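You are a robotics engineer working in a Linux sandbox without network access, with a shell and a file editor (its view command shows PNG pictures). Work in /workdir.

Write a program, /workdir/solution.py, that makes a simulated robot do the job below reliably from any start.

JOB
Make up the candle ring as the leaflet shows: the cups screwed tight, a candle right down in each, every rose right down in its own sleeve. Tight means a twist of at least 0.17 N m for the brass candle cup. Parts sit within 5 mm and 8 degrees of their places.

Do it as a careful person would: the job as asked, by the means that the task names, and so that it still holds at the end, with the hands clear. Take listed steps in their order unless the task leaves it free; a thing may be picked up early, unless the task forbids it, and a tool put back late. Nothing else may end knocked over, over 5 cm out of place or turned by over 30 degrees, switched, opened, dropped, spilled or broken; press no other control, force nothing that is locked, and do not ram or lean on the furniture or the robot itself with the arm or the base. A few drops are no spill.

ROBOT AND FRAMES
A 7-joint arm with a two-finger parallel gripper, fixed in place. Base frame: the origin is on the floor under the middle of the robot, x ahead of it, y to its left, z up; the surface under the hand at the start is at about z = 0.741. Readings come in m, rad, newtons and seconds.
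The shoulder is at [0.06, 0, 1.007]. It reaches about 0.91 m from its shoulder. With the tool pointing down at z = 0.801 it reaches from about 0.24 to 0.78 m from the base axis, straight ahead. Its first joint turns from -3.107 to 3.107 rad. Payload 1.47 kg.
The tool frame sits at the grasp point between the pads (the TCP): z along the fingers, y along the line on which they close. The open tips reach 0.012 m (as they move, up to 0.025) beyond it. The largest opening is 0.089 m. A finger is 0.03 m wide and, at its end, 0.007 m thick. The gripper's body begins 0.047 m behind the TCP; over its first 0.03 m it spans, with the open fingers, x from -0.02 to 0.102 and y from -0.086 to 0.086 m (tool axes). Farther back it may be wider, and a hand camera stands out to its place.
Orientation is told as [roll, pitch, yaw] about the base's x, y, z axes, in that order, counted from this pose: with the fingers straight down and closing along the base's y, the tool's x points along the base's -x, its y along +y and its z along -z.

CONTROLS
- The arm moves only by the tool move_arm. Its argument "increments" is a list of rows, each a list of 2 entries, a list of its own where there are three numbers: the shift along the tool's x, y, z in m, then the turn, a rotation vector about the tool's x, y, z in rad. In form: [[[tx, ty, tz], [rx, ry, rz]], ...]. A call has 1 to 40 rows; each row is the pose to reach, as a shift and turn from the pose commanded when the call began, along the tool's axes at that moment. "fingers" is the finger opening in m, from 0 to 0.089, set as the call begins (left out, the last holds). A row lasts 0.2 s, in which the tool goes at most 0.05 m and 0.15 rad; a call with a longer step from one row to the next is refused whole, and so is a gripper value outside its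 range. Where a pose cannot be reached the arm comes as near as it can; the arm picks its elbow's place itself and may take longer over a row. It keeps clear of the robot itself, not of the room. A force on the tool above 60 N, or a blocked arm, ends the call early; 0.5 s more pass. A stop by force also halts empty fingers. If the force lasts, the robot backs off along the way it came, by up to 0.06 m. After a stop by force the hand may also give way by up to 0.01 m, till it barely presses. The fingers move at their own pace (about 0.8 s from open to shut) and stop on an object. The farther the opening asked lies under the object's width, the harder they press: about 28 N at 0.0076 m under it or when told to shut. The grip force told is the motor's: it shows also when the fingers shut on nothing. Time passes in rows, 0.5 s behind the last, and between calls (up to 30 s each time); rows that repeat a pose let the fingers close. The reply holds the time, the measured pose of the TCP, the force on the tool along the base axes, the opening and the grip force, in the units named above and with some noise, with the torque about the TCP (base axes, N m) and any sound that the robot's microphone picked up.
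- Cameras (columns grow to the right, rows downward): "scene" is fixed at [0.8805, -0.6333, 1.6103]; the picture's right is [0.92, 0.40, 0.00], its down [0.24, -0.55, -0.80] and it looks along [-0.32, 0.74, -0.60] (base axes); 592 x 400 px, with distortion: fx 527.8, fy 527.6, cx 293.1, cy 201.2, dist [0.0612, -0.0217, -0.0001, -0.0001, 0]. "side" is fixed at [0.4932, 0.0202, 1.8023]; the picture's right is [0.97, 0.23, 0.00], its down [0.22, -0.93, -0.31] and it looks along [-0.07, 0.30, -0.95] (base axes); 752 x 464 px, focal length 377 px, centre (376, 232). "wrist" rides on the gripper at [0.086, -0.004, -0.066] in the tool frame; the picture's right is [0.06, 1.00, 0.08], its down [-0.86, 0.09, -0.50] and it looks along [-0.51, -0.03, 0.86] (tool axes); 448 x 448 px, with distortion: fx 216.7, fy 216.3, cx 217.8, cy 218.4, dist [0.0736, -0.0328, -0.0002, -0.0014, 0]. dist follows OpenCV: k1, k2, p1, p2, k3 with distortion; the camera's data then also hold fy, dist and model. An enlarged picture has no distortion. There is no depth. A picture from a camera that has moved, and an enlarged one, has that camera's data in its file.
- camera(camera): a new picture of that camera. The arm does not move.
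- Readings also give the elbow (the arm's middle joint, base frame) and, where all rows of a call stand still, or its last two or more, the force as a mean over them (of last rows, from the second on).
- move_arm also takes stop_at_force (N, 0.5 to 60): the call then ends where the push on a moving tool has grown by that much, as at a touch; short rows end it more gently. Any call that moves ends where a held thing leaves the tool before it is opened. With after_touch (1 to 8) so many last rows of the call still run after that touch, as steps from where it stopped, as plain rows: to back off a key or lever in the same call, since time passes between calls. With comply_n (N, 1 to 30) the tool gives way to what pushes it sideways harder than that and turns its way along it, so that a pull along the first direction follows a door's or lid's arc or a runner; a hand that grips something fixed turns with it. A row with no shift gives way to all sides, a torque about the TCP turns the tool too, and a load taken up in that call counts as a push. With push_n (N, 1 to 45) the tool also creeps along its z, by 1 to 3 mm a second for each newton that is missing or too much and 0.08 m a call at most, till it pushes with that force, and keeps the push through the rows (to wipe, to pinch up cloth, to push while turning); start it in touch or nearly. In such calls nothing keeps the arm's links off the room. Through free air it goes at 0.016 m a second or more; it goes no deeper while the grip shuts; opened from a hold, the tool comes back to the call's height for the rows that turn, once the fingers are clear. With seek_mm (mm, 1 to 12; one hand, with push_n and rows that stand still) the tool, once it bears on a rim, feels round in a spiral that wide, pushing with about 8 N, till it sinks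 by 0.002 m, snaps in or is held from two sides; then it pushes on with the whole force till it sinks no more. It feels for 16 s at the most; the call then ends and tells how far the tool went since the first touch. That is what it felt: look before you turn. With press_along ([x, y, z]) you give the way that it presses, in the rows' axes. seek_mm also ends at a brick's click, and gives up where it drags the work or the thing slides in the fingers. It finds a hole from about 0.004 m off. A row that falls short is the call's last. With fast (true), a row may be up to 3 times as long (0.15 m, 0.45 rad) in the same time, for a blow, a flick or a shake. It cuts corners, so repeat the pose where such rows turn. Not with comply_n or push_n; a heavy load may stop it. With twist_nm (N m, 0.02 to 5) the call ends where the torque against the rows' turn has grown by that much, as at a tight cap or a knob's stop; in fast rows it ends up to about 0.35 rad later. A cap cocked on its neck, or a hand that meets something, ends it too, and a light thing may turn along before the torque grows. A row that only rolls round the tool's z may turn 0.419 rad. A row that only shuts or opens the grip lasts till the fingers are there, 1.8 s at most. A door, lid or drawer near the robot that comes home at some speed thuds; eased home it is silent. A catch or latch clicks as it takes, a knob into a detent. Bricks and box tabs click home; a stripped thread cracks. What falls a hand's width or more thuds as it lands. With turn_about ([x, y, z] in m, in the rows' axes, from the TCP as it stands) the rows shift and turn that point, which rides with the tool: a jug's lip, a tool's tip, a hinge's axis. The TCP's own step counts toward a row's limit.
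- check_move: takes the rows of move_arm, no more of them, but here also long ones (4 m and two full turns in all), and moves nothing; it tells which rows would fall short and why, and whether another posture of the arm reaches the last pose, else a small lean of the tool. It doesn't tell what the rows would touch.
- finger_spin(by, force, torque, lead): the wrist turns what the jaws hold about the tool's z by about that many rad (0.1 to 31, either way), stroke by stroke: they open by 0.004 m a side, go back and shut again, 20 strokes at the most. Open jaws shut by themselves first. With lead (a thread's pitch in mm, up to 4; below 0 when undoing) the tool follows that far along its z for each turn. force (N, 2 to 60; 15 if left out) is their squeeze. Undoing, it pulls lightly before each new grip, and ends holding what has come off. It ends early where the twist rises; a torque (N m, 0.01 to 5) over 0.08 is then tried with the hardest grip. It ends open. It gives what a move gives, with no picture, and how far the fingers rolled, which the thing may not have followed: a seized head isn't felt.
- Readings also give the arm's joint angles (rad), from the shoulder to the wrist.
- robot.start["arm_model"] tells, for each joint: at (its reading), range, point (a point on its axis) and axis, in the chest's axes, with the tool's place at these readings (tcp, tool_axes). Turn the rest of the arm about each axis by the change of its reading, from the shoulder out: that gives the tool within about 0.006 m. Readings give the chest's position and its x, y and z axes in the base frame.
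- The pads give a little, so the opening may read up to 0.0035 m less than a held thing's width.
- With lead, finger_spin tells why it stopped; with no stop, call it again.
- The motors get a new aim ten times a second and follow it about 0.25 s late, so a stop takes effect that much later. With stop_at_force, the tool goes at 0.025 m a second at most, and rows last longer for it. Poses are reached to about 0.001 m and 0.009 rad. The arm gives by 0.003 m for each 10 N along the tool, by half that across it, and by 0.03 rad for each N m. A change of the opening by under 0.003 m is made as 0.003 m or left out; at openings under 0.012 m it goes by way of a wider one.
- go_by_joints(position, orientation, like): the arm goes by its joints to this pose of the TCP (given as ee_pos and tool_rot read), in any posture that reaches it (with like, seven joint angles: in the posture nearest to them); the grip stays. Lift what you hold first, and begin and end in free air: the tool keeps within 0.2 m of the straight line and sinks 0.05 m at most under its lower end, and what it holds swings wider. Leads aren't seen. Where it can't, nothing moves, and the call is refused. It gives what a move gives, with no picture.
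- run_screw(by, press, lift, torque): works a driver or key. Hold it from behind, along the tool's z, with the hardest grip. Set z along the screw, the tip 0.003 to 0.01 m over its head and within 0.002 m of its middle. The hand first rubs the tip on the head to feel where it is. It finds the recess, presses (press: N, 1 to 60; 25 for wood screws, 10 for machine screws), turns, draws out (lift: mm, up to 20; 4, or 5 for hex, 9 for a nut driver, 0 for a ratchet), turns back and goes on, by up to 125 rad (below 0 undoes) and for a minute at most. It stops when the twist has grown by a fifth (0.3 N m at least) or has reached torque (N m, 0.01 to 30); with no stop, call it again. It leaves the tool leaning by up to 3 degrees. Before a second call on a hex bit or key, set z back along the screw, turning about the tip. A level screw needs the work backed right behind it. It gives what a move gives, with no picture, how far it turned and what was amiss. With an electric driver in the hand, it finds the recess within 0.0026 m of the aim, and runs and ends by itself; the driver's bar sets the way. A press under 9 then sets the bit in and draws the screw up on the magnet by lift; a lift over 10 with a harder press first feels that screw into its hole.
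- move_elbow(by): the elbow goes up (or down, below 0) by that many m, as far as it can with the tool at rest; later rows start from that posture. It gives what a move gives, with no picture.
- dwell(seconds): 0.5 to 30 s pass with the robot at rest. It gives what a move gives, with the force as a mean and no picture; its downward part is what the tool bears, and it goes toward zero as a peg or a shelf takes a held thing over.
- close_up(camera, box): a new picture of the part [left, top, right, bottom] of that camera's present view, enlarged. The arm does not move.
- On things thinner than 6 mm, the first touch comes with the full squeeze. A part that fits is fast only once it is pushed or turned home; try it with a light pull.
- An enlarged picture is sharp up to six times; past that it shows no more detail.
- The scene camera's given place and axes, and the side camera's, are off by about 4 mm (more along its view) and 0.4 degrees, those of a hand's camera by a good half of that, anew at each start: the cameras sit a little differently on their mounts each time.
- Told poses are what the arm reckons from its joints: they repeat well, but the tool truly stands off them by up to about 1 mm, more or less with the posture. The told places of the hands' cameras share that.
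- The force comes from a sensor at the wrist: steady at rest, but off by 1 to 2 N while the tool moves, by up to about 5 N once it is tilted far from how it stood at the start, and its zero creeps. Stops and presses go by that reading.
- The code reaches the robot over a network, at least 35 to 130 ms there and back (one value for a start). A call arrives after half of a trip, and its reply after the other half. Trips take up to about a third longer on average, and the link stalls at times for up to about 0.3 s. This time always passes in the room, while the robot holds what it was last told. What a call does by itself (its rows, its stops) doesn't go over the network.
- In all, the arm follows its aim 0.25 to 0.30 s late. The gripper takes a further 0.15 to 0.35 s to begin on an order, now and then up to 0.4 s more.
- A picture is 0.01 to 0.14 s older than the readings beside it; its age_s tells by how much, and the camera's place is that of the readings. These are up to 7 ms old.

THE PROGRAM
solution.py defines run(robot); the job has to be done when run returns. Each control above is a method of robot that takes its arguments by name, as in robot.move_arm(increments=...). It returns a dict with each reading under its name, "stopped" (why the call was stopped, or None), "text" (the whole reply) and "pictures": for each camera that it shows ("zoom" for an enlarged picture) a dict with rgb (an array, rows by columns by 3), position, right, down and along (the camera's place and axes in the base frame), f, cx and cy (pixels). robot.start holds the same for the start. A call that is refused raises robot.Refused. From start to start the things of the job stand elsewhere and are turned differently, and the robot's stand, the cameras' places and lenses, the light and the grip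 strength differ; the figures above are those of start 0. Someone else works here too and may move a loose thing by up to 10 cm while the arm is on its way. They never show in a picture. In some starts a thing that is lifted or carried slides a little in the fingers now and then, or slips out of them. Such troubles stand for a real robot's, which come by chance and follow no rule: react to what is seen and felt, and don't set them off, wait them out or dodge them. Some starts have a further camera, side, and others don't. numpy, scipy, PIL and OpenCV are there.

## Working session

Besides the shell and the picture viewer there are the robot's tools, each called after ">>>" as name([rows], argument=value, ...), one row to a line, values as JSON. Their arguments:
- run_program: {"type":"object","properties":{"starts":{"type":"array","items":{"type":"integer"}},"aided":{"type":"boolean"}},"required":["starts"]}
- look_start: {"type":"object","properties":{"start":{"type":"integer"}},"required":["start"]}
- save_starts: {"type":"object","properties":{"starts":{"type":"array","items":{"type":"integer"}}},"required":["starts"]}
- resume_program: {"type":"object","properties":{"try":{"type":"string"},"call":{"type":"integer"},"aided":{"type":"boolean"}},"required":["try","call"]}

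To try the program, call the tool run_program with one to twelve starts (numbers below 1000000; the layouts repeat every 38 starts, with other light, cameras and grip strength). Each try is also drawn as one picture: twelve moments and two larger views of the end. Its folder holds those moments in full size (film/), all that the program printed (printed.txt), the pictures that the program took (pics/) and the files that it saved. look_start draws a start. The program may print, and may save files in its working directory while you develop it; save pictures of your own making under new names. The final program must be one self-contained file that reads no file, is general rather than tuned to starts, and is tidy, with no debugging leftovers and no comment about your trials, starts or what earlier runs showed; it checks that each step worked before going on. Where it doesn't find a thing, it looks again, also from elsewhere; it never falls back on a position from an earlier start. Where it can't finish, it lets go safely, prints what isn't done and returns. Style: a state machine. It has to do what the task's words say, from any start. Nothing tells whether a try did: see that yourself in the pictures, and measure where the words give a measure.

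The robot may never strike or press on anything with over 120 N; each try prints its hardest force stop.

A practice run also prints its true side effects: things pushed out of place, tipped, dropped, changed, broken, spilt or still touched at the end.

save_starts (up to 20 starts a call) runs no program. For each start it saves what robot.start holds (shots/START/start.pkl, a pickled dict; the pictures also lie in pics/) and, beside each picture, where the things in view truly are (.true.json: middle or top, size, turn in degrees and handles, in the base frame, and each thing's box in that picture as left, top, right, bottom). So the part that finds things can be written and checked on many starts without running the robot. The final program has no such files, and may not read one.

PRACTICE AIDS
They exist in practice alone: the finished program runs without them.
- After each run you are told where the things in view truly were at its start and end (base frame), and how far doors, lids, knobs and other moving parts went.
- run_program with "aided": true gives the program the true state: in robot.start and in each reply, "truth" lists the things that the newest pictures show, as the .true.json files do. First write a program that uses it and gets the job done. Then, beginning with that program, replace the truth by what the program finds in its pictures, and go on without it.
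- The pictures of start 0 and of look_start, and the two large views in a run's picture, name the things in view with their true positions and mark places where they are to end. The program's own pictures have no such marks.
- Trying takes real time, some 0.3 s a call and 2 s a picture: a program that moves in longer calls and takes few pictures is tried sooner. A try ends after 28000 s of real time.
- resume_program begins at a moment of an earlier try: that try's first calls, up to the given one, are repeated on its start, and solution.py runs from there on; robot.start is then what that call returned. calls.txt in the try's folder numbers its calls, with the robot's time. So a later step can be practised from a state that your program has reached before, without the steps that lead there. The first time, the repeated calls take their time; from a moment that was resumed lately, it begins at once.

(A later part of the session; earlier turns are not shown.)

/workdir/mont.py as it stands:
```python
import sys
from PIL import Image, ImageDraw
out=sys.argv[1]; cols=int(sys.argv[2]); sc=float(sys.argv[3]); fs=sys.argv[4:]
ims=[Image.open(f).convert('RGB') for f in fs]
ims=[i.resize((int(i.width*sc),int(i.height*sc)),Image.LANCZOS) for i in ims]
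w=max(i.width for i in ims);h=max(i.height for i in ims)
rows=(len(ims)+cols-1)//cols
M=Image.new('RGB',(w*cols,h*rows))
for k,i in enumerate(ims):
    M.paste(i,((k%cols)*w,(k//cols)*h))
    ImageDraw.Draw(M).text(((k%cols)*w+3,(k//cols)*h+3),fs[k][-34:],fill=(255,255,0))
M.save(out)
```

View /workdir/v/m.png

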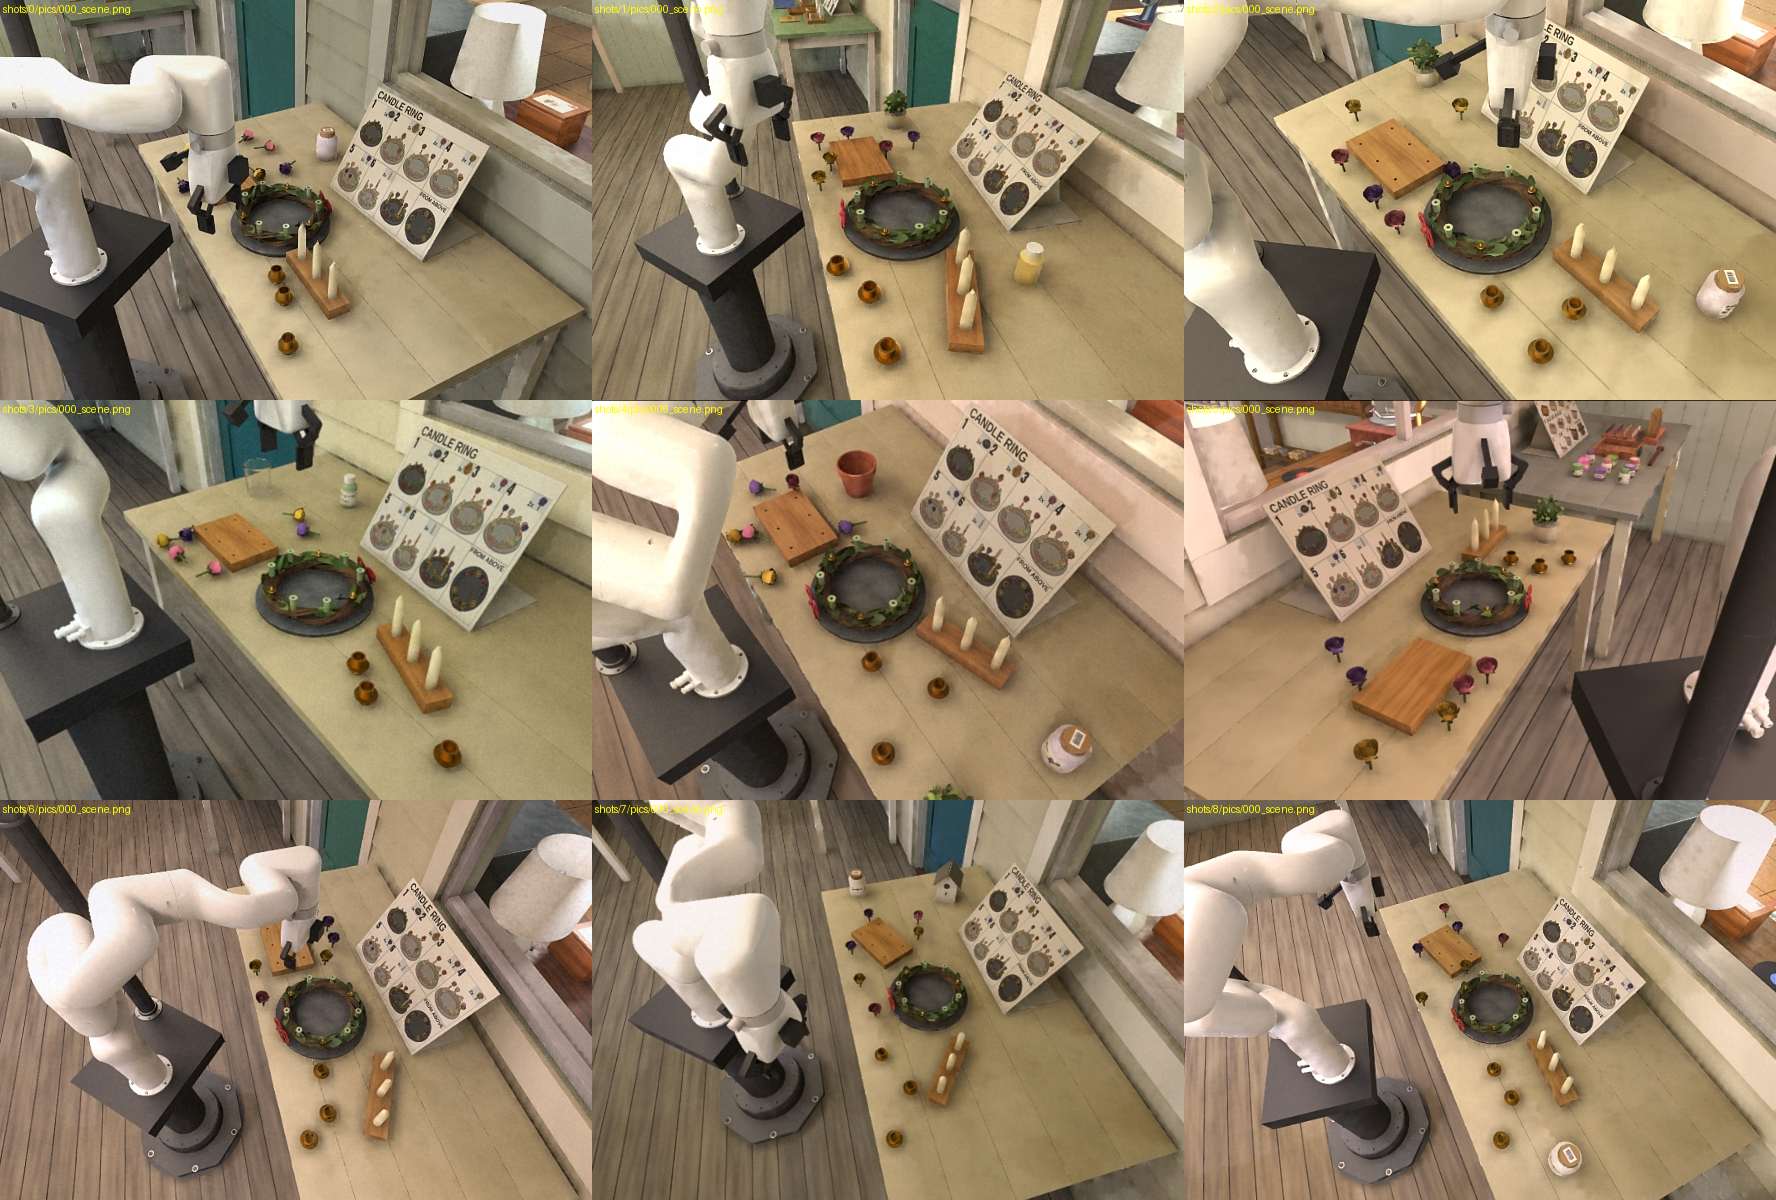

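View /workdir/v/m2.png

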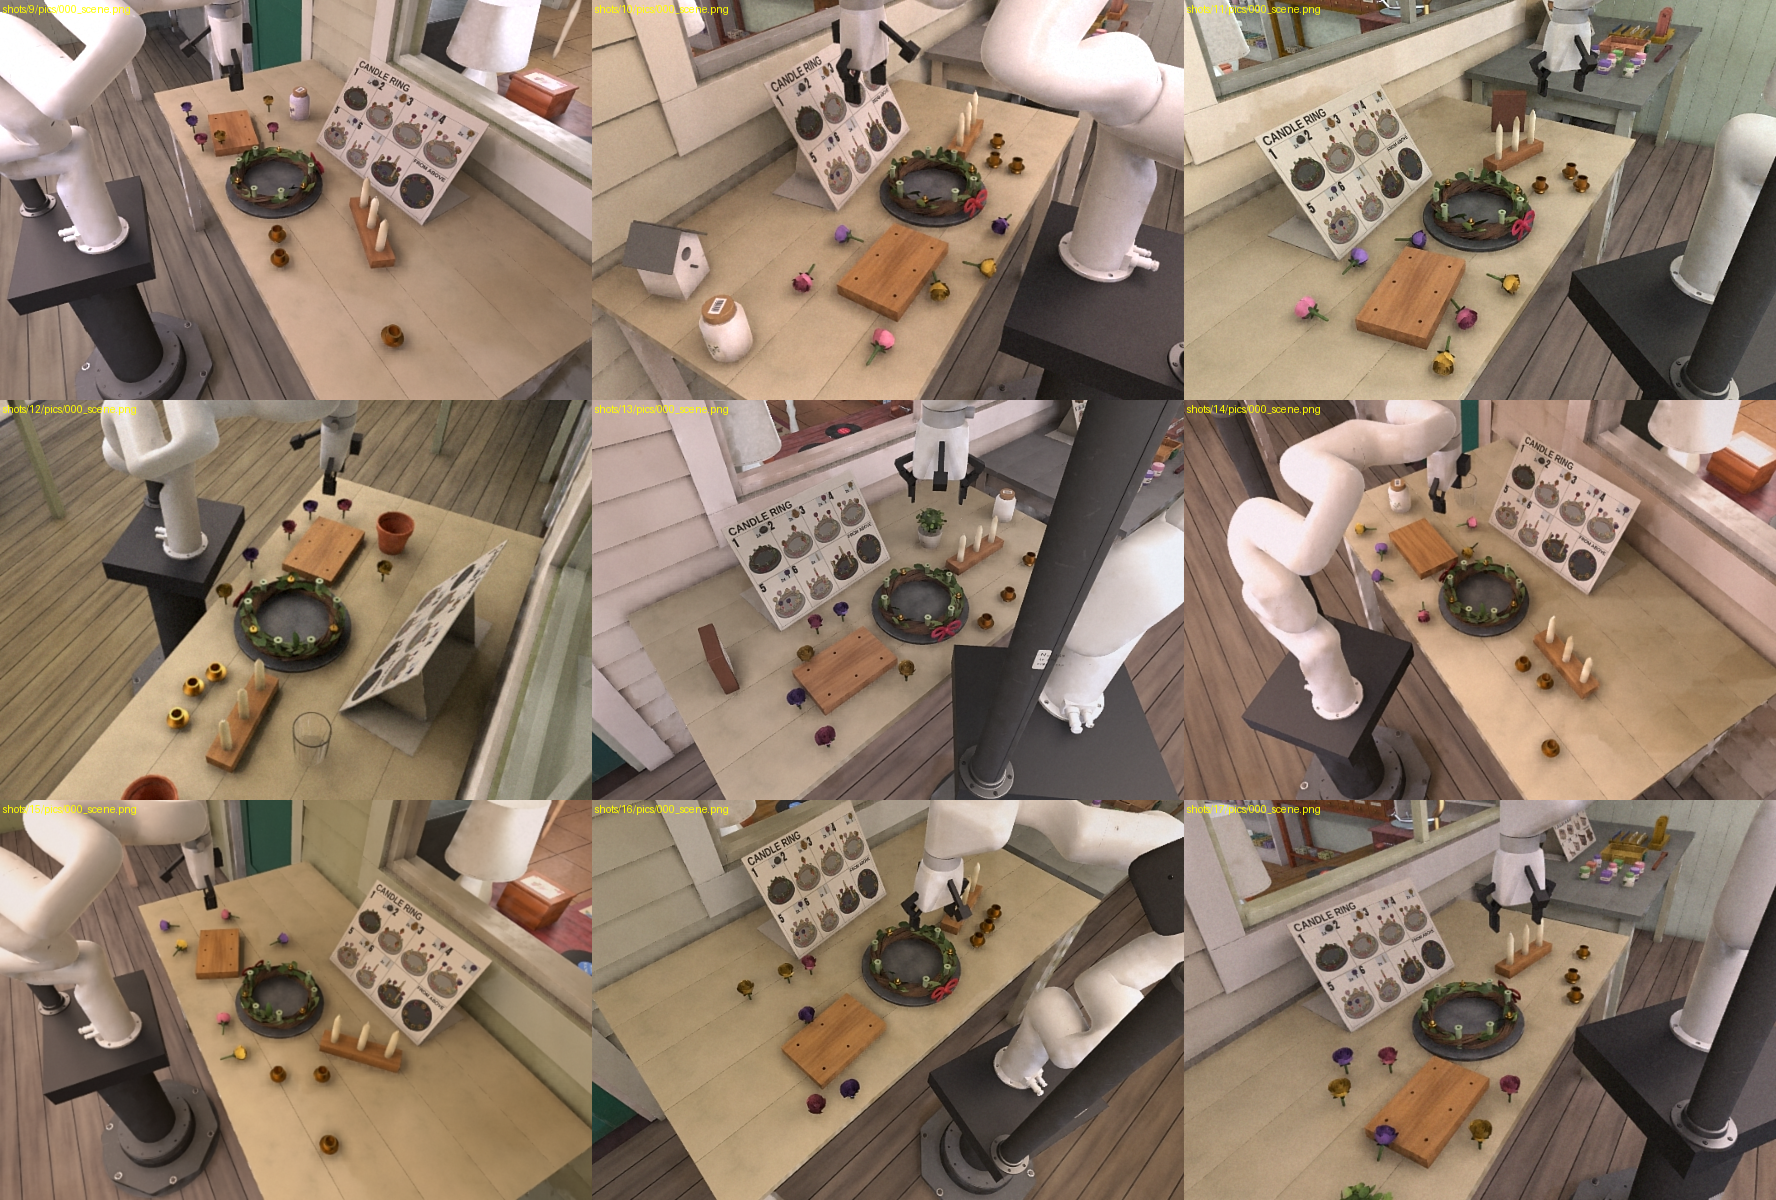

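```bash
cd /workdir; mkdir -p dev; cat > dev/base0.py <<'E'
import numpy as np, cv2, pickle, time, os
from scipy.spatial.transform import Rotation as Rot
R0=np.diag([-1.,1,-1])
def rot_of(rpy): return Rot.from_euler('xyz',rpy).as_matrix()@R0
def rpy_of(R): return Rot.from_matrix(R@R0.T).as_euler('xyz')
class Arm:
    def __init__(s,robot):
        s.r=robot; s.last=robot.start; s.sync(); s.n=0
        w=robot.start['pictures'].get('wrist') if robot.start.get('pictures') else None
        if w is None: w=robot.camera(camera='wrist')['pictures']['wrist']
        s.cp=s.R.T@(w['position']-s.p); s.cR=s.R.T@np.c_[w['right'],w['down'],w['along']]; s.w=w
    def sync(s):
        s.p=np.array(s.last['ee_pos']); s.R=rot_of(s.last['tool_rot'])
    def move(s,p,R=None,v=0.04,w=0.13,hold=0,**k):
        R=s.R if R is None else R
        d=s.R.T@(np.array(p)-s.p); rv=Rot.from_matrix(s.R.T@R).as_rotvec()
        n=max(1,int(np.ceil(max(np.linalg.norm(d)/v,np.linalg.norm(rv)/w))))
        rows=[[list(d*i/n),list(rv*i/n)] for i in range(1,n+1)]
        rows+= [rows[-1]]*hold
        s.last=s.r.move_arm(increments=rows,**k)
        if s.last['stopped']: print('STOP',s.last['stopped']); s.sync()
        else: s.p=np.array(p,float); s.R=R
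        return s.last
    def save(s,name,rep):
        pickle.dump(rep,open('%02d_%s.pkl'%(s.n,name),'wb')); s.n+=1
    def pic(s,name,box=None,cam='wrist'):
        t=time.time()
        rep=s.r.camera(camera=cam) if box is None else s.r.close_up(camera=cam,box=[int(b) for b in box])
        s.save(name,rep); return rep
    def px(s,X):
        q=s.cR.T@(s.R.T@(np.array(X)-s.p)-s.cp)
        return np.array([s.w['cx'],s.w['cy']])+s.w['f']*q[:2]/q[2]
    def zoom(s,name,X,half):
        u=np.clip(s.px(X),half,447-half); return s.pic(name,[u[0]-half,u[1]-half,u[0]+half,u[1]+half])
    def view(s,X,yaw,dist,pitch=0):
        R=rot_of([0,pitch,yaw]); a=R@s.cR[:,2]
        return s.move(np.array(X)-a*dist-R@s.cp,R)
E
cat > dev/e1.py <<'E'
def run(robot):
    print(os.getcwd(), os.listdir('.'), [a for a in dir(robot) if not a.startswith('_')])
    A=Arm(robot)
    print(robot.start.get('truth'))
    t=time.time()
    r=A.move([0.40,0.25,1.1],rot_of([0,0,0.7]))
    print(time.time()-t, r['text'], r.keys(), r['pictures'].keys())
    r=A.pic('a'); print(time.time()-t,r['text'],r.get('truth'))
    A.move([0.45,0.35,1.05],rot_of([0,-0.5,0.75]))
    r=A.pic('leaf'); print(r.get('truth'))
    r=A.pic('leaf',[74,74,374,374]); print(r['text'],{k:v for k,v in r['pictures']['zoom'].items() if k!='rgb'},r['pictures']['zoom']['rgb'].shape)
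    A.view([0.426,0.332,0.79],0.7,0.35,0.4); A.pic('ring'); A.zoom('ring',[0.426,0.332,0.79],100)
    A.view([0.426,0.332,0.79],0.7,0.3,0); A.pic('ring'); A.zoom('ring',[0.426,0.332,0.79],110)
    A.move([0.55,0,1.0])
    A.view([0.606,-0.024,0.76],0,0.2,0); A.pic('cup'); A.zoom('cup',[0.606,-0.024,0.76],38)
    A.move([0.45,0.2,1.0]);A.move([0.2,0.4,1.0])
    A.view([0.104,0.363,0.76],1.2,0.2,0); A.pic('rose'); A.zoom('rose',[0.104,0.363,0.76],50)
E
cat dev/base0.py dev/e1.py > solution.py
```

```text
(no output)
```

>>> run_program(starts=[0], aided=true)

```text
start 0: the program ran to its end; ended at 21 s after 20 calls; force stops 0; side effects: none; picture: runs/003_start0/film.png
truly, at the start (base frame, m): vine candle ring middle [0.426, 0.332, 0.777], turned 133.0 degrees; cream taper candle middle [0.538, 0.207, 0.809], turned -86.0 degrees; cream taper candle middle [0.591, 0.163, 0.809], turned 178.0 degrees; cream taper candle middle [0.645, 0.12, 0.809], turned -66.0 degrees; pink rose pick middle [0.229, 0.635, 0.76], turned 128.0 degrees; yellow rose pick middle [0.034, 0.51, 0.76], turned -163.0 degrees; purple rose pick middle [0.344, 0.568, 0.76], turned -11.0 degrees; purple rose pick middle [0.104, 0.363, 0.76], turned 54.0 degrees; yellow rose pick middle [0.268, 0.498, 0.76], turned 63.0 degrees; pink rose pick middle [0.148, 0.658, 0.76], turned 175.0 degrees; brass candle cup middle [0.504, 0.141, 0.76], turned -122.0 degrees; brass candle cup middle [0.546, 0.089, 0.76], turned -57.0 degrees; brass candle cup middle [0.606, -0.024, 0.76], turned -62.0 degrees; candle block middle [0.591, 0.163, 0.756], turned -39.0 degrees
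truly, at the end (base frame, m): 
0.868]}, {'name': 'pink rose pick', 'centre': [0.229, 0.635, 0.76], 'size': [0.037, 0.037, 0.065], 'yaw': 128.0, 'tilt': 90, 'foot_top_z': [0.741, 0.778]}, {'name': 'yellow rose pick', 'centre': [0.034, 0.51, 0.76], 'size': [0.037, 0.037, 0.065], 'yaw': -163.0, 'tilt': 90, 'foot_top_z': [0.741, 0.778]}, {'name': 'purple rose pick', 'centre': [0.344, 0.568, 0.76], 'size': [0.037, 0.037, 0.065], 'yaw': -11.0, 'tilt': 90, 'foot_top_z': [0.741, 0.778]}, {'name': 'purple rose pick', 'centre': [0.104, 0.363, 0.76], 'size': [0.037, 0.037, 0.065], 'yaw': 54.0, 'tilt': 90, 'foot_top_z': [0.741, 0.778]}, {'name': 'yellow rose pick', 'centre': [0.268, 0.498, 0.76], 'size': [0.037, 0.037, 0.065], 'yaw': 63.0, 'tilt': 90, 'foot_top_z': [0.741, 0.778]}, {'name': 'pink rose pick', 'centre': [0.148, 0.658, 0.76], 'size': [0.037, 0.037, 0.065], 'yaw': 175.0, 'tilt': 90, 'foot_top_z': [0.741, 0.778]}, {'name': 'brass candle cup', 'centre': [0.504, 0.141, 0.76], 'size': [0.041, 0.041, 0.037], 'yaw': -122.0, 'tilt': 0, 'foot_top_z': [0.741, 0.778]}, {'name': 'brass candle cup', 'centre': [0.546, 0.089, 0.76], 'size': [0.041, 0.041, 0.037], 'yaw': -57.0, 'tilt': 0, 'foot_top_z': [0.741, 0.778]}, {'name': 'brass candle cup', 'centre': [0.606, -0.024, 0.76], 'size': [0.041, 0.041, 0.037], 'yaw': -62.0, 'tilt': 0, 'foot_top_z': [0.741, 0.778]}, {'name': 'candle block', 'centre': [0.591, 0.163, 0.756], 'size': [0.203, 0.052, 0.029], 'yaw': -39.0, 'tilt': 0, 'foot_top_z': [0.741, 0.77]}]
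1.116271734237671 time_s: 2.8
ee_pos: [0.401, 0.2495, 1.1001]
tool_rot: [-0.003, 0.004, 0.7]
ft_force: [0.0, 0.0, -0.1]
torque: [0.01, -0.01, 0.0]
grip_width: 0.0887
grip_force: 0.0
joint angles: [2.007, -0.494, -1.056, 1.831, -0.428, 1.574, -2.833]
elbow: [0.15, -0.086, 1.277]
joints allow a turn about the tool's z of: [6.109, -0.873]
chest position: [0.0, -0.0001, 1.0069]
chest axes: [[1.0, 0.0, 0.0], [0.0, 1.0, 0.0], [0.0, 0.0, 1.0]] dict_keys(['stopped', 'text', 'time_s', 'ee_pos', 'tool_rot', 'ft_force', 'torque', 'grip_width', 'grip_force', 'joint angles', 'elbow', "joints allow a turn about the tool's z of", 'chest position', 'chest axes', 'truth', 'pictures']) dict_keys([])
1.6118144989013672 taken []
[]
1.53 times; it has an f, cx and cy of its own {'position': array([0.3759, 0.2735, 1.0685]), 'right': array([-0.6929,  0.7139, -0.1011]), 'down': array([0.3131, 0.4242, 0.8498]), 'along': array([ 0.6495,  0.557 , -0.5174]), 'f': 331.6, 'cx': 214.4, 'cy': 215.8, 'age_s': 0.029} (448, 448, 3)
```

```bash
cd /workdir; ls runs/003_start0 runs/003_start0/*/; cut -c1-400 runs/003_start0/printed.txt | head -3; cut -c1-300 runs/003_start0/calls.txt; python3 mont.py v/m.png 4 1 runs/003_start0/pics/0{0[1-9],1,2}*.png
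```

```text
runs/003_start0:
00_a.pkl
01_leaf.pkl
02_leaf.pkl
03_ring.pkl
04_ring.pkl
05_ring.pkl
06_ring.pkl
07_cup.pkl
08_cup.pkl
09_rose.pkl
10_rose.pkl
calls.txt
film
film.png
pics
printed.txt
solution.py

runs/003_start0/film/:
00_0s.png
01_0s.png
02_7s.png
03_7s.png
04_7s.png
05_13s.png
06_13s.png
07_21s.png
08_21s.png
09_21s.png
10_21s.png
11_21s.png

runs/003_start0/pics/:
000_scene.json
000_scene.png
000_side.json
000_side.png
000_wrist.json
000_wrist.png
002_wrist.json
002_wrist.png
004_wrist.json
004_wrist.png
005_zoom.json
005_zoom.png
008_wrist.json
008_wrist.png
009_zoom.json
009_zoom.png
011_wrist.json
011_wrist.png
012_zoom.json
012_zoom.png
016_wrist.json
016_wrist.png
017_zoom.json
017_zoom.png
022_wrist.json
022_wrist.png
023_zoom.json
023_zoom.png
/workdir/runs/003_start0 ['.link', 'solution.py', 'printed.txt', 'pics'] ['Refused', 'start']
[{'name': 'vine candle ring', 'centre': [0.426, 0.332, 0.777], 'size': [0.259, 0.262, 0.072], 'yaw': 133.0, 'tilt': 0, 'foot_top_z': [0.741, 0.813]}, {'name': 'cream taper candle', 'centre': [0.538, 0.207, 0.809], 'size': [0.019, 0.019, 0.117], 'yaw': -86.0, 'tilt': 0, 'foot_top_z': [0.751, 0.868]}, {'name': 'cream taper candle', 'centre': [0.591, 0.163, 0.809], 'size': [0.019, 0.019, 0.117], 'yaw
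1.116271734237671 time_s: 2.8
1 2.8 s move_arm
2 2.9 s camera
3 4.4 s move_arm
4 4.5 s camera
5 4.6 s close_up
6 6.6 s move_arm
7 6.7 s camera
8 6.8 s close_up
9 9.0 s move_arm
10 9.1 s camera
11 9.2 s close_up
12 11.6 s move_arm
13 13.4 s move_arm
14 13.5 s camera
15 13.6 s close_up
16 15.8 s move_arm
17 18.2 s move_arm
18 20.8 s move_arm
19 20.9 s camera
20 21.0 s close_up
```

View /workdir/v/m.png

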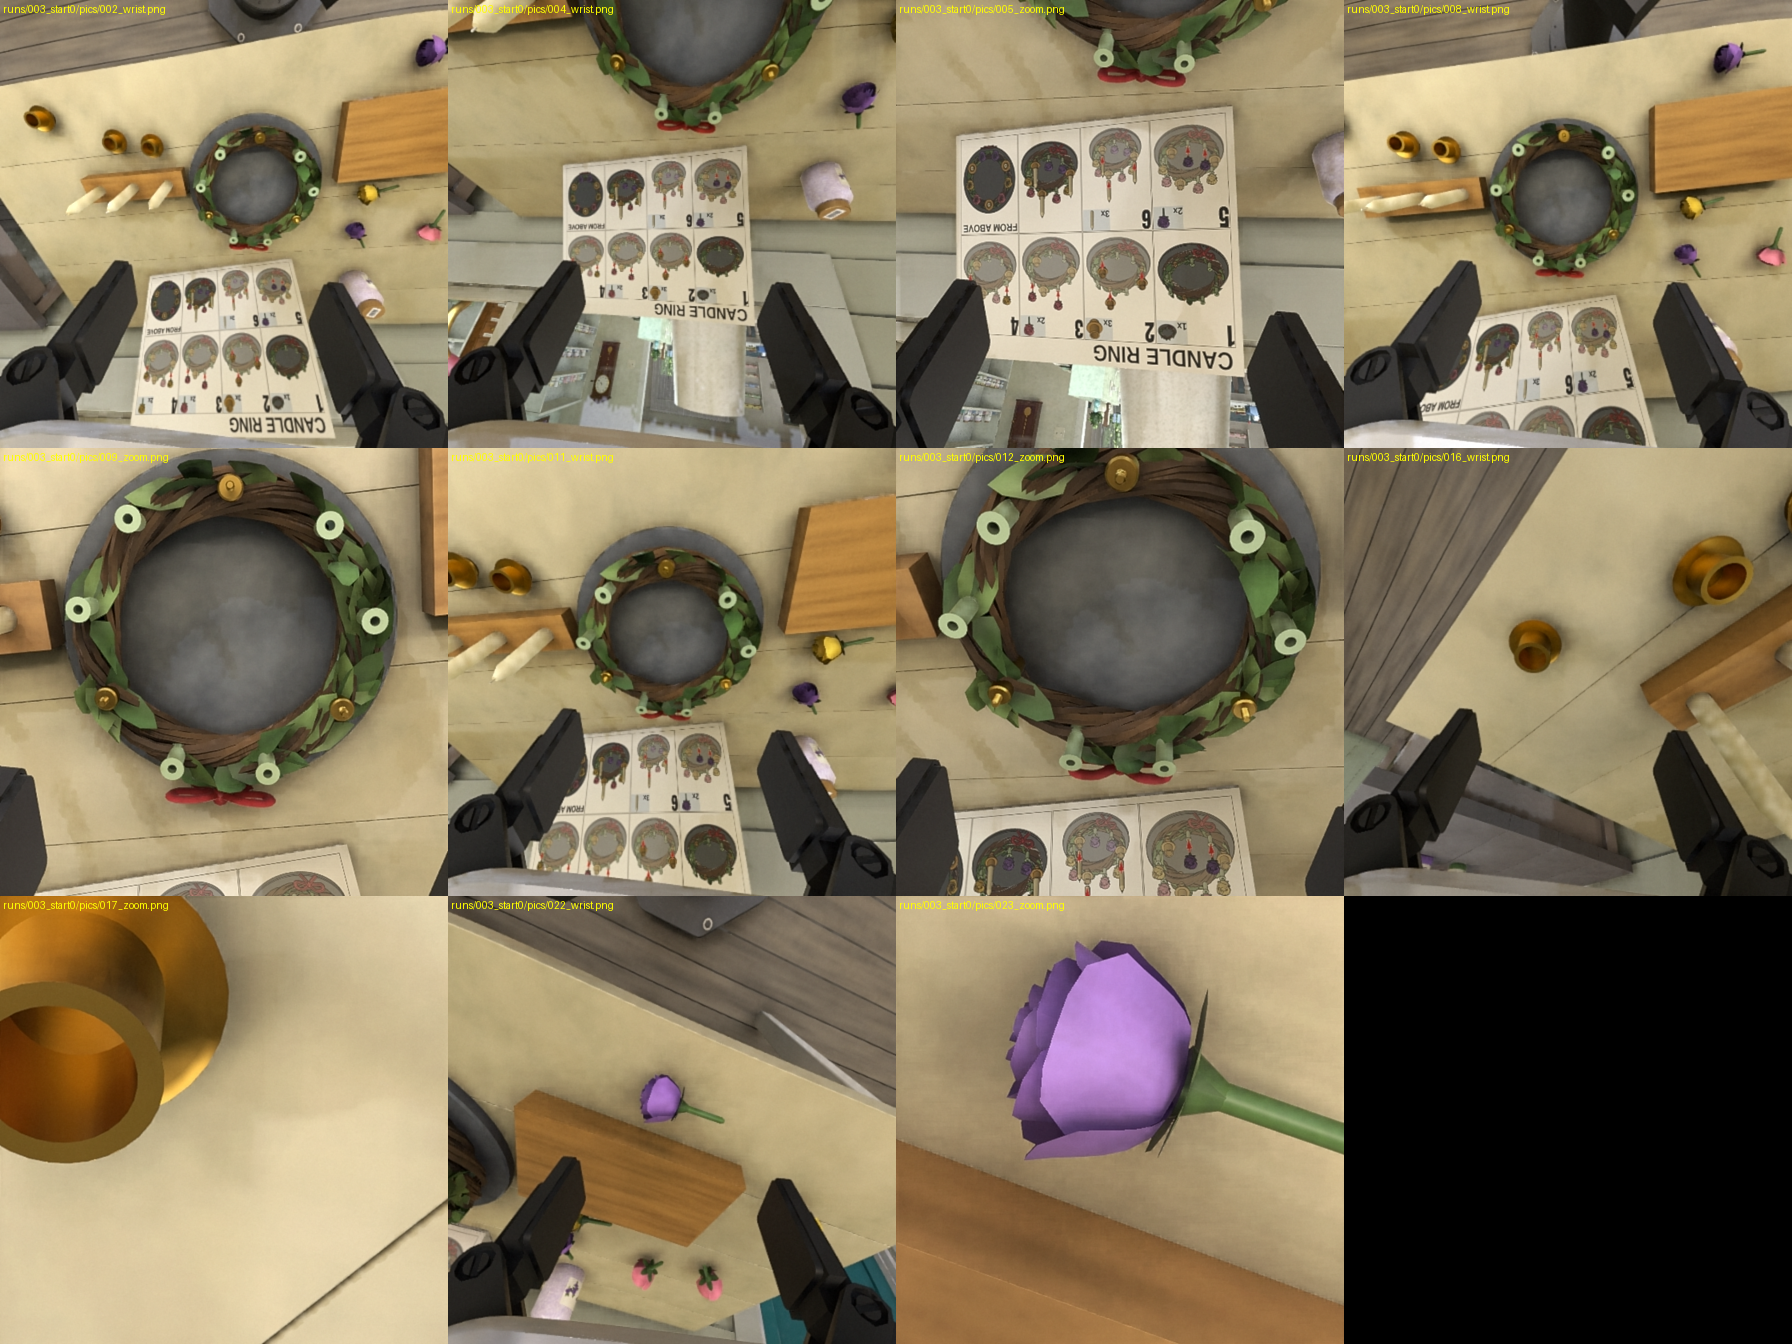

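```bash
cd /workdir; python3 -c "
import pickle,glob
for f in sorted(glob.glob('runs/003_start0/*.pkl')):
    d=pickle.load(open(f,'rb')); print(f,list(d),d['text'][:300],[ (t['name'],t['centre']) for t in d['truth'] if 'cup' in t['name']], [p['position'] for p in d['pictures'].values()])
"
cat > dev/e1.py <<'E'
def run(robot):
    A=Arm(robot)
    r=A.move([0.40,0.25,1.1],rot_of([0,0,0.7]))
    r=A.move([0.45,0.35,1.05],rot_of([0,-0.5,0.75])); print(r['text'])
    for y in (205,265):
      for x in (135,178,222,272):
        r=A.pic('leaf',[x-37,y-37,x+37,y+37])
    print(r['text'])
    r=A.move([0.55,0,1.0],rot_of([0,0,0])); print(r['ee_pos'],r['tool_rot'],A.p)
    r=A.view([0.606,-0.024,0.76],0,0.2,0); print(r['ee_pos'],r['tool_rot'],A.p, [ (t['name'],t['centre']) for t in r['truth'] if 'cup' in t['name']])
    print(r['text'])
E
cat dev/base0.py dev/e1.py > solution.py
```

```text
runs/003_start0/00_a.pkl ['stopped', 'text', 'taken', 'truth', 'pictures'] taken [] [array([0.3392, 0.1918, 1.1681])]
runs/003_start0/01_leaf.pkl ['stopped', 'text', 'taken', 'truth', 'pictures'] taken [] [array([0.3759, 0.2736, 1.0685])]
runs/003_start0/02_leaf.pkl ['stopped', 'text', '1.53 times; it has an f, cx and cy of its own', 'truth', 'pictures'] 1.53 times; it has an f, cx and cy of its own [] [array([0.3759, 0.2735, 1.0685])]
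runs/003_start0/03_ring.pkl ['stopped', 'text', 'taken', 'truth', 'pictures'] taken [] [array([0.3812, 0.3044, 1.1315])]
runs/003_start0/04_ring.pkl ['stopped', 'text', '2.27 times; it has an f, cx and cy of its own', 'truth', 'pictures'] 2.27 times; it has an f, cx and cy of its own [] [array([0.3811, 0.3044, 1.1315])]
runs/003_start0/05_ring.pkl ['stopped', 'text', 'taken', 'truth', 'pictures'] taken [] [array([0.308 , 0.2426, 1.0333])]
runs/003_start0/06_ring.pkl ['stopped', 'text', '2.07 times; it has an f, cx and cy of its own', 'truth', 'pictures'] 2.07 times; it has an f, cx and cy of its own [] [array([0.3079, 0.2426, 1.0333])]
runs/003_start0/07_cup.pkl ['stopped', 'text', 'taken', 'truth', 'pictures'] taken [('brass candle cup', [0.504, 0.141, 0.76]), ('brass candle cup', [0.546, 0.089, 0.76]), ('brass candle cup', [0.606, -0.024, 0.76])] [array([ 0.5192, -0.0085,  0.9147])]
runs/003_start0/08_cup.pkl ['stopped', 'text', '5.90 times; it has an f, cx and cy of its own', 'truth', 'pictures'] 5.90 times; it has an f, cx and cy of its own [('brass candle cup', [0.504, 0.141, 0.76]), ('brass candle cup', [0.546, 0.089, 0.76]), ('brass candle cup', [0.606, -0.024, 0.76])] [array([ 0.5192, -0.0085,  0.9147])]
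runs/003_start0/09_rose.pkl ['stopped', 'text', 'taken', 'truth', 'pictures'] taken [] [array([0.075 , 0.2784, 0.8999])]
runs/003_start0/10_rose.pkl ['stopped', 'text', '4.49 times; it has an f, cx and cy of its own', 'truth', 'pictures'] 4.49 times; it has an f, cx and cy of its own [] [array([0.0751, 0.2784, 0.9   ])]
```

>>> run_program(starts=[0], aided=true)

```text
start 0: the program ran to its end; ended at 11 s after 12 calls; force stops 0; side effects: none; picture: runs/004_start0/film.png
truly, at the start (base frame, m): vine candle ring middle [0.426, 0.332, 0.777], turned 133.0 degrees; cream taper candle middle [0.538, 0.207, 0.809], turned -86.0 degrees; cream taper candle middle [0.591, 0.163, 0.809], turned 178.0 degrees; cream taper candle middle [0.645, 0.12, 0.809], turned -66.0 degrees; pink rose pick middle [0.229, 0.635, 0.76], turned 128.0 degrees; yellow rose pick middle [0.034, 0.51, 0.76], turned -163.0 degrees; purple rose pick middle [0.344, 0.568, 0.76], turned -11.0 degrees; purple rose pick middle [0.104, 0.363, 0.76], turned 54.0 degrees; yellow rose pick middle [0.268, 0.498, 0.76], turned 63.0 degrees; pink rose pick middle [0.148, 0.658, 0.76], turned 175.0 degrees; brass candle cup middle [0.504, 0.141, 0.76], turned -122.0 degrees; brass candle cup middle [0.546, 0.089, 0.76], turned -57.0 degrees; brass candle cup middle [0.606, -0.024, 0.76], turned -62.0 degrees; candle block middle [0.591, 0.163, 0.756], turned -39.0 degrees
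truly, at the end (base frame, m): vine candle ring middle [0.426, 0.332, 0.777], turned 133.0 degrees; cream taper candle middle [0.538, 0.207, 0.809], turned -86.0 degrees; cream taper candle middle [0.591, 0.163, 0.809], turned 178.0 degrees; cream taper candle middle [0.645, 0.12, 0.809], turned -66.0 degrees; pink rose pick middle [0.229, 0.635, 0.76], turned 128.0 degrees; yellow rose pick middle [0.034, 0.51, 0.76], turned -163.0 degrees; purple rose pick middle [0.344, 0.568, 0.76], turned -11.0 degrees; purple rose pick middle [0.104, 0.363, 0.76], turned 54.0 degrees; yellow rose pick middle [0.268, 0.498, 0.76], turned 63.0 degrees; pink rose pick middle [0.148, 0.658, 0.76], turned 175.0 degrees; brass candle cup middle [0.504, 0.141, 0.76], turned -122.0 degrees; brass candle cup middle [0.546, 0.089, 0.76], turned -57.0 degrees; brass candle cup middle [0.606, -0.024, 0.76], turned -62.0 degrees; candle block middle [0.591, 0.163, 0.756], turned -39.0 degrees
time_s: 4.3
ee_pos: [0.4508, 0.3494, 1.0495]
tool_rot: [-0.002, -0.496, 0.752]
ft_force: [0.2, -0.3, 0.3]
torque: [0.03, 0.04, 0.04]
grip_width: 0.0887
grip_force: 0.0
joint angles: [2.011, -0.497, -1.126, 2.152, -0.696, 0.798, -2.679]
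elbow: [0.154, -0.0878, 1.275]
joints allow a turn about the tool's z of: [6.109, -0.524]
chest position: [0.0, -0.0001, 1.0069]
chest axes: [[1.0, 0.0, 0.0], [0.0, 1.0, 0.0], [0.0, 0.0, 1.0]]
6.10 times; it has an f, cx and cy of its own
[0.55, 0.0001, 0.9999] [0.002, 0.0, -0.002] [0.55 0.   1.  ]
[0.5897, -0.0124, 0.8651] [0.002, 0.0, -0.002] [ 0.58984379 -0.01229673  0.86454362] [('brass candle cup', [0.504, 0.141, 0.76]), ('brass candle cup', [0.546, 0.089, 0.76]), ('brass candle cup', [0.606, -0.024, 0.76])]
time_s: 10.7
ee_pos: [0.5897, -0.0124, 0.8651]
tool_rot: [0.002, 0.0, -0.002]
ft_force: [-0.2, 0.1, 0.0]
torque: [-0.01, -0.02, -0.01]
grip_width: 0.0887
grip_force: 0.1
joint angles: [2.072, -0.749, -1.881, 1.894, -0.801, 1.124, -2.637]
elbow: [0.2049, -0.161, 1.2109]
joints allow a turn about the tool's z of: [6.109, -0.524]
chest position: [0.0, -0.0001, 1.0069]
chest axes: [[1.0, 0.0, 0.0], [0.0, 1.0, 0.0], [0.0, 0.0, 1.0]]
```

```bash
cd /workdir; python3 mont.py v/m.png 4 1 runs/004_start0/pics/*zoom.png; python3 -c "
from PIL import Image
Image.open('v/m.png').rotate(180).save('v/m.png')"
```

```text
(no output)
```

View /workdir/v/m.png

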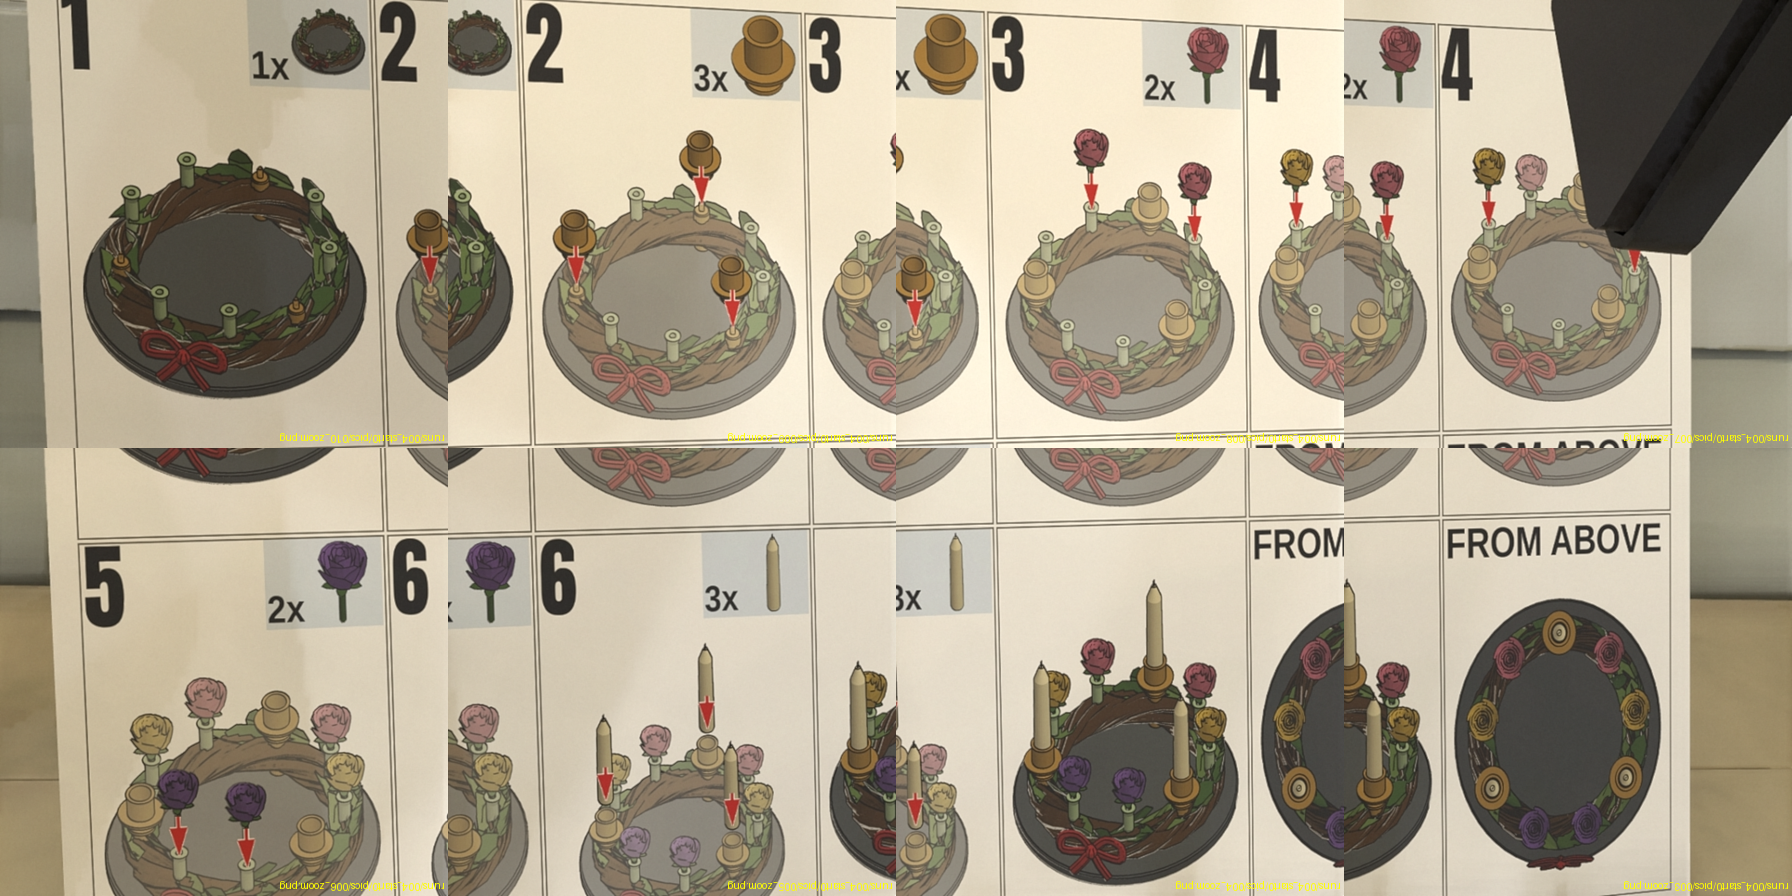

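```bash
cd /workdir; cat > dev/base1.py <<'E'
import pickle, time
import cv2
import numpy as np
from scipy import ndimage
from scipy.optimize import least_squares
from scipy.spatial.transform import Rotation

UP = np.array([0.0, 0.0, 1.0])
TOOL_DOWN = np.diag([-1.0, 1.0, -1.0])
def unit(v):
    v = np.asarray(v, float)
    return v / np.linalg.norm(v, axis=-1, keepdims=True)
def turn(vector): return Rotation.from_rotvec(vector).as_matrix()
def turn_vector(m): return Rotation.from_matrix(m).as_rotvec()
def rot_of(rpy): return Rotation.from_euler('xyz',rpy).as_matrix()@TOOL_DOWN
def rpy_of(R): return Rotation.from_matrix(R@TOOL_DOWN.T).as_euler('xyz')

class Chain:
    def __init__(self, start):
        model = start["arm_model"]
        chest = np.array(start["chest position"])
        self.zero = np.array(model["at"])
        self.low, self.high = np.array(model["range"]).T
        self.points = np.array(model["point"]) + chest
        self.axes = unit(model["axis"])
        self.tcp = np.array(model["tcp"]) + chest
        self.tool = Rotation.from_matrix(np.array(model["tool_axes"]).T).as_matrix()
    def forward(self, q):
        q = np.atleast_2d(q)
        R = np.tile(np.eye(3), (len(q), 1, 1)); t = np.zeros((len(q), 3))
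        points, axes = [], []
        for j in range(7):
            point = R @ self.points[j] + t
            points.append(point); axes.append(R @ self.axes[j])
            R = R @ turn(np.outer(q[:, j] - self.zero[j], self.axes[j]))
            t = point - R @ self.points[j]
        return R @ self.tcp + t, R @ self.tool, np.stack(points, 1), np.stack(axes, 1)
    def solve(self, p, R, q=None):
        p = np.atleast_2d(p); R = np.reshape(R, (-1, 3, 3))
        if q is None:
            bearing = np.arctan2(p[:, 1], p[:, 0] - self.points[0, 0])
            yaw = np.arctan2(-R[:, 0, 1], R[:, 1, 1])
            q = np.tile([0, 0, 0, 1.8, 0, 1.3, 0.], (len(p), 1))
            q[:, 0] = bearing; q[:, 6] = (bearing - yaw) % (2*np.pi) - np.pi
        q = np.array(np.atleast_2d(q),float)
        for _ in range(40):
            at, Rq, pts, ax = self.forward(q)
            e = np.c_[p - at, 0.3*turn_vector(R @ Rq.transpose(0, 2, 1))]
            J = np.concatenate([np.cross(ax, at[:, None] - pts), 0.3*ax], 2).transpose(0, 2, 1)
            Ji = J.transpose(0, 2, 1) @ np.linalg.inv(J @ J.transpose(0, 2, 1) + 1e-4*np.eye(6))
            pull = np.zeros_like(q); pull[:, 2] = -0.5*q[:, 2]
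            step = pull + (Ji @ (e[..., None] - J @ pull[..., None]))[..., 0]
            step *= np.minimum(1, 0.4/np.abs(step).max(1, keepdims=True).clip(1e-9))
            q = np.clip(q + step, self.low, self.high)
        return q, np.linalg.norm(e, axis=1)

def brief(r):
    return ' | '.join(l for l in r['text'].split('\n') if not l.startswith(('chest','elbow','joints allow','joint angles')))
class Arm:
    def __init__(s,robot):
        s.r=robot; s.last=robot.start; s.n=0
        if 'ee_pos' not in s.last: s.last=robot.dwell(seconds=0.5)
        s.sync()
        s.chain=Chain(robot.start if 'arm_model' in robot.start and 'chest position' in robot.start else pickle.load(open('/workdir/shots/0/start.pkl','rb')))
        w=robot.camera(camera='wrist')['pictures']['wrist']
        s.cp=s.R.T@(w['position']-s.p); s.cR=s.R.T@np.c_[w['right'],w['down'],w['along']]; s.w=w
    def sync(s):
        s.p=np.array(s.last['ee_pos']); s.R=rot_of(s.last['tool_rot'])
    def call(s,name,say=True,**k):
        s.last=getattr(s.r,name)(**k); s.sync()
        if say or s.last['stopped']: print(name,{a:b for a,b in k.items() if a not in('increments','like','position','orientation')},'->',brief(s.last))
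        return s.last
    def move(s,p,R=None,v=0.04,w=0.13,hold=0,say=False,**k):
        R=s.R if R is None else R
        d=s.R.T@(np.array(p)-s.p); rv=turn_vector(s.R.T@R)
        n=max(1,int(np.ceil(max(np.linalg.norm(d)/v,np.linalg.norm(rv)/w))))
        rows=[[list(d*i/n),list(rv*i/n)] for i in range(1,n+1)]
        rows+= [rows[-1]]*hold
        return s.call('move_arm',say=say or bool(k),increments=rows,**k)
    def exact(s,p,R=None,**k):
        R=s.R if R is None else R
        s.move(p,R,**k); e0=s.p-p; s.move(p,R); print('err',np.round(e0*1000,1),np.round((s.p-p)*1000,1),np.round(turn_vector(s.R.T@R),3))
    def grip(s,w,n=1): return s.call('move_arm',increments=[[[0,0,0],[0,0,0]]]*n,fingers=w)
    def jump(s,p,R):
        q,e=s.chain.solve(p,R)
        s.call('go_by_joints',say=False,position=list(map(float,p)),orientation=list(rpy_of(R)),like=list(q[0]))
        print('jump',np.round(q[0],2),np.round(e,4),s.last['joint angles'])
    def save(s,name,rep):
        rep=dict(rep); rep['ee']=(s.p,s.R); rep['last']=s.last
        pickle.dump(rep,open('%02d_%s.pkl'%(s.n,name),'wb')); s.n+=1
    def pic(s,name,box=None,cam='wrist'):
        rep=s.r.camera(camera=cam) if box is None else s.r.close_up(camera=cam,box=[int(b) for b in box])
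        s.save(name,rep); return rep
    def px(s,X):
        q=s.cR.T@(s.R.T@(np.array(X)-s.p)-s.cp)
        return np.array([s.w['cx'],s.w['cy']])+s.w['f']*q[:2]/q[2]
    def zoom(s,name,X,half):
        u=np.clip(s.px(X),half,447-half); return s.pic(name,[u[0]-half,u[1]-half,u[0]+half,u[1]+half])
    def ext(s,X,cam='scene',half=50):
        c=s.r.start['pictures'].get(cam) or s.r.camera(camera=cam)['pictures'][cam]
        s.r.start['pictures'][cam]=c
        q=np.array([c['right'],c['down'],c['along']])@(np.array(X)-c['position']); u=np.array([c['cx'],c['cy']])+c['f']*q[:2]/q[2]
        return s.pic(cam,[u[0]-half,u[1]-half*.68,u[0]+half,u[1]+half*.68],cam)
    def vpose(s,X,yaw,dist,pitch=0):
        R=rot_of([0,pitch,yaw]); a=R@s.cR[:,2]
        return np.array(X)-a*dist-R@s.cp,R
    def view(s,*a): return s.move(*s.vpose(*a))
    def truth(s,key): print([(t['name'][:6],t['centre'],t['yaw'],t['tilt']) for t in s.last.get('truth',[]) if key in t['name']])
E
cat > dev/e1.py <<'E'
def run(robot):
    A=Arm(robot)
    C=np.array([0.426,0.332,0.80])
    A.move(A.p+[0,0,0.1])
    for yaw in (0.73+0.5,0.73+1.8,0.73+3.14,0.73+4.5,0.73+5.8):
        A.jump(*A.vpose(C,yaw,0.30,0.15))
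        A.zoom('ring',C,110)
    A.jump([0.55,-0.05,1.0],rot_of([0,0,1.0]))
    X=[0.606,-0.024,0.76]
    A.view(X,1.0,0.24,-0.3); A.zoom('cup',X,38)
    A.jump([0.55,-0.05,1.0],rot_of([0,0,3.0]))
    R=rot_of([0,1.2,3.0])
    A.exact([0.42,-0.0,0.83],R); A.pic('cup'); A.zoom('cup',X,38)
    A.jump([0.45,-0.05,1.0],rot_of([0,0,1.4]))
    R=rot_of([0,-0.6,1.4])
    A.exact([0.57,-0.15,0.80],R); A.pic('cup'); A.zoom('cup',X,38)
    A.ext(X); A.ext([0.591, 0.163, 0.809]); A.ext([0.426,0.25,0.8])
E
cat dev/base1.py dev/e1.py > solution.py
```

```text
(no output)
```

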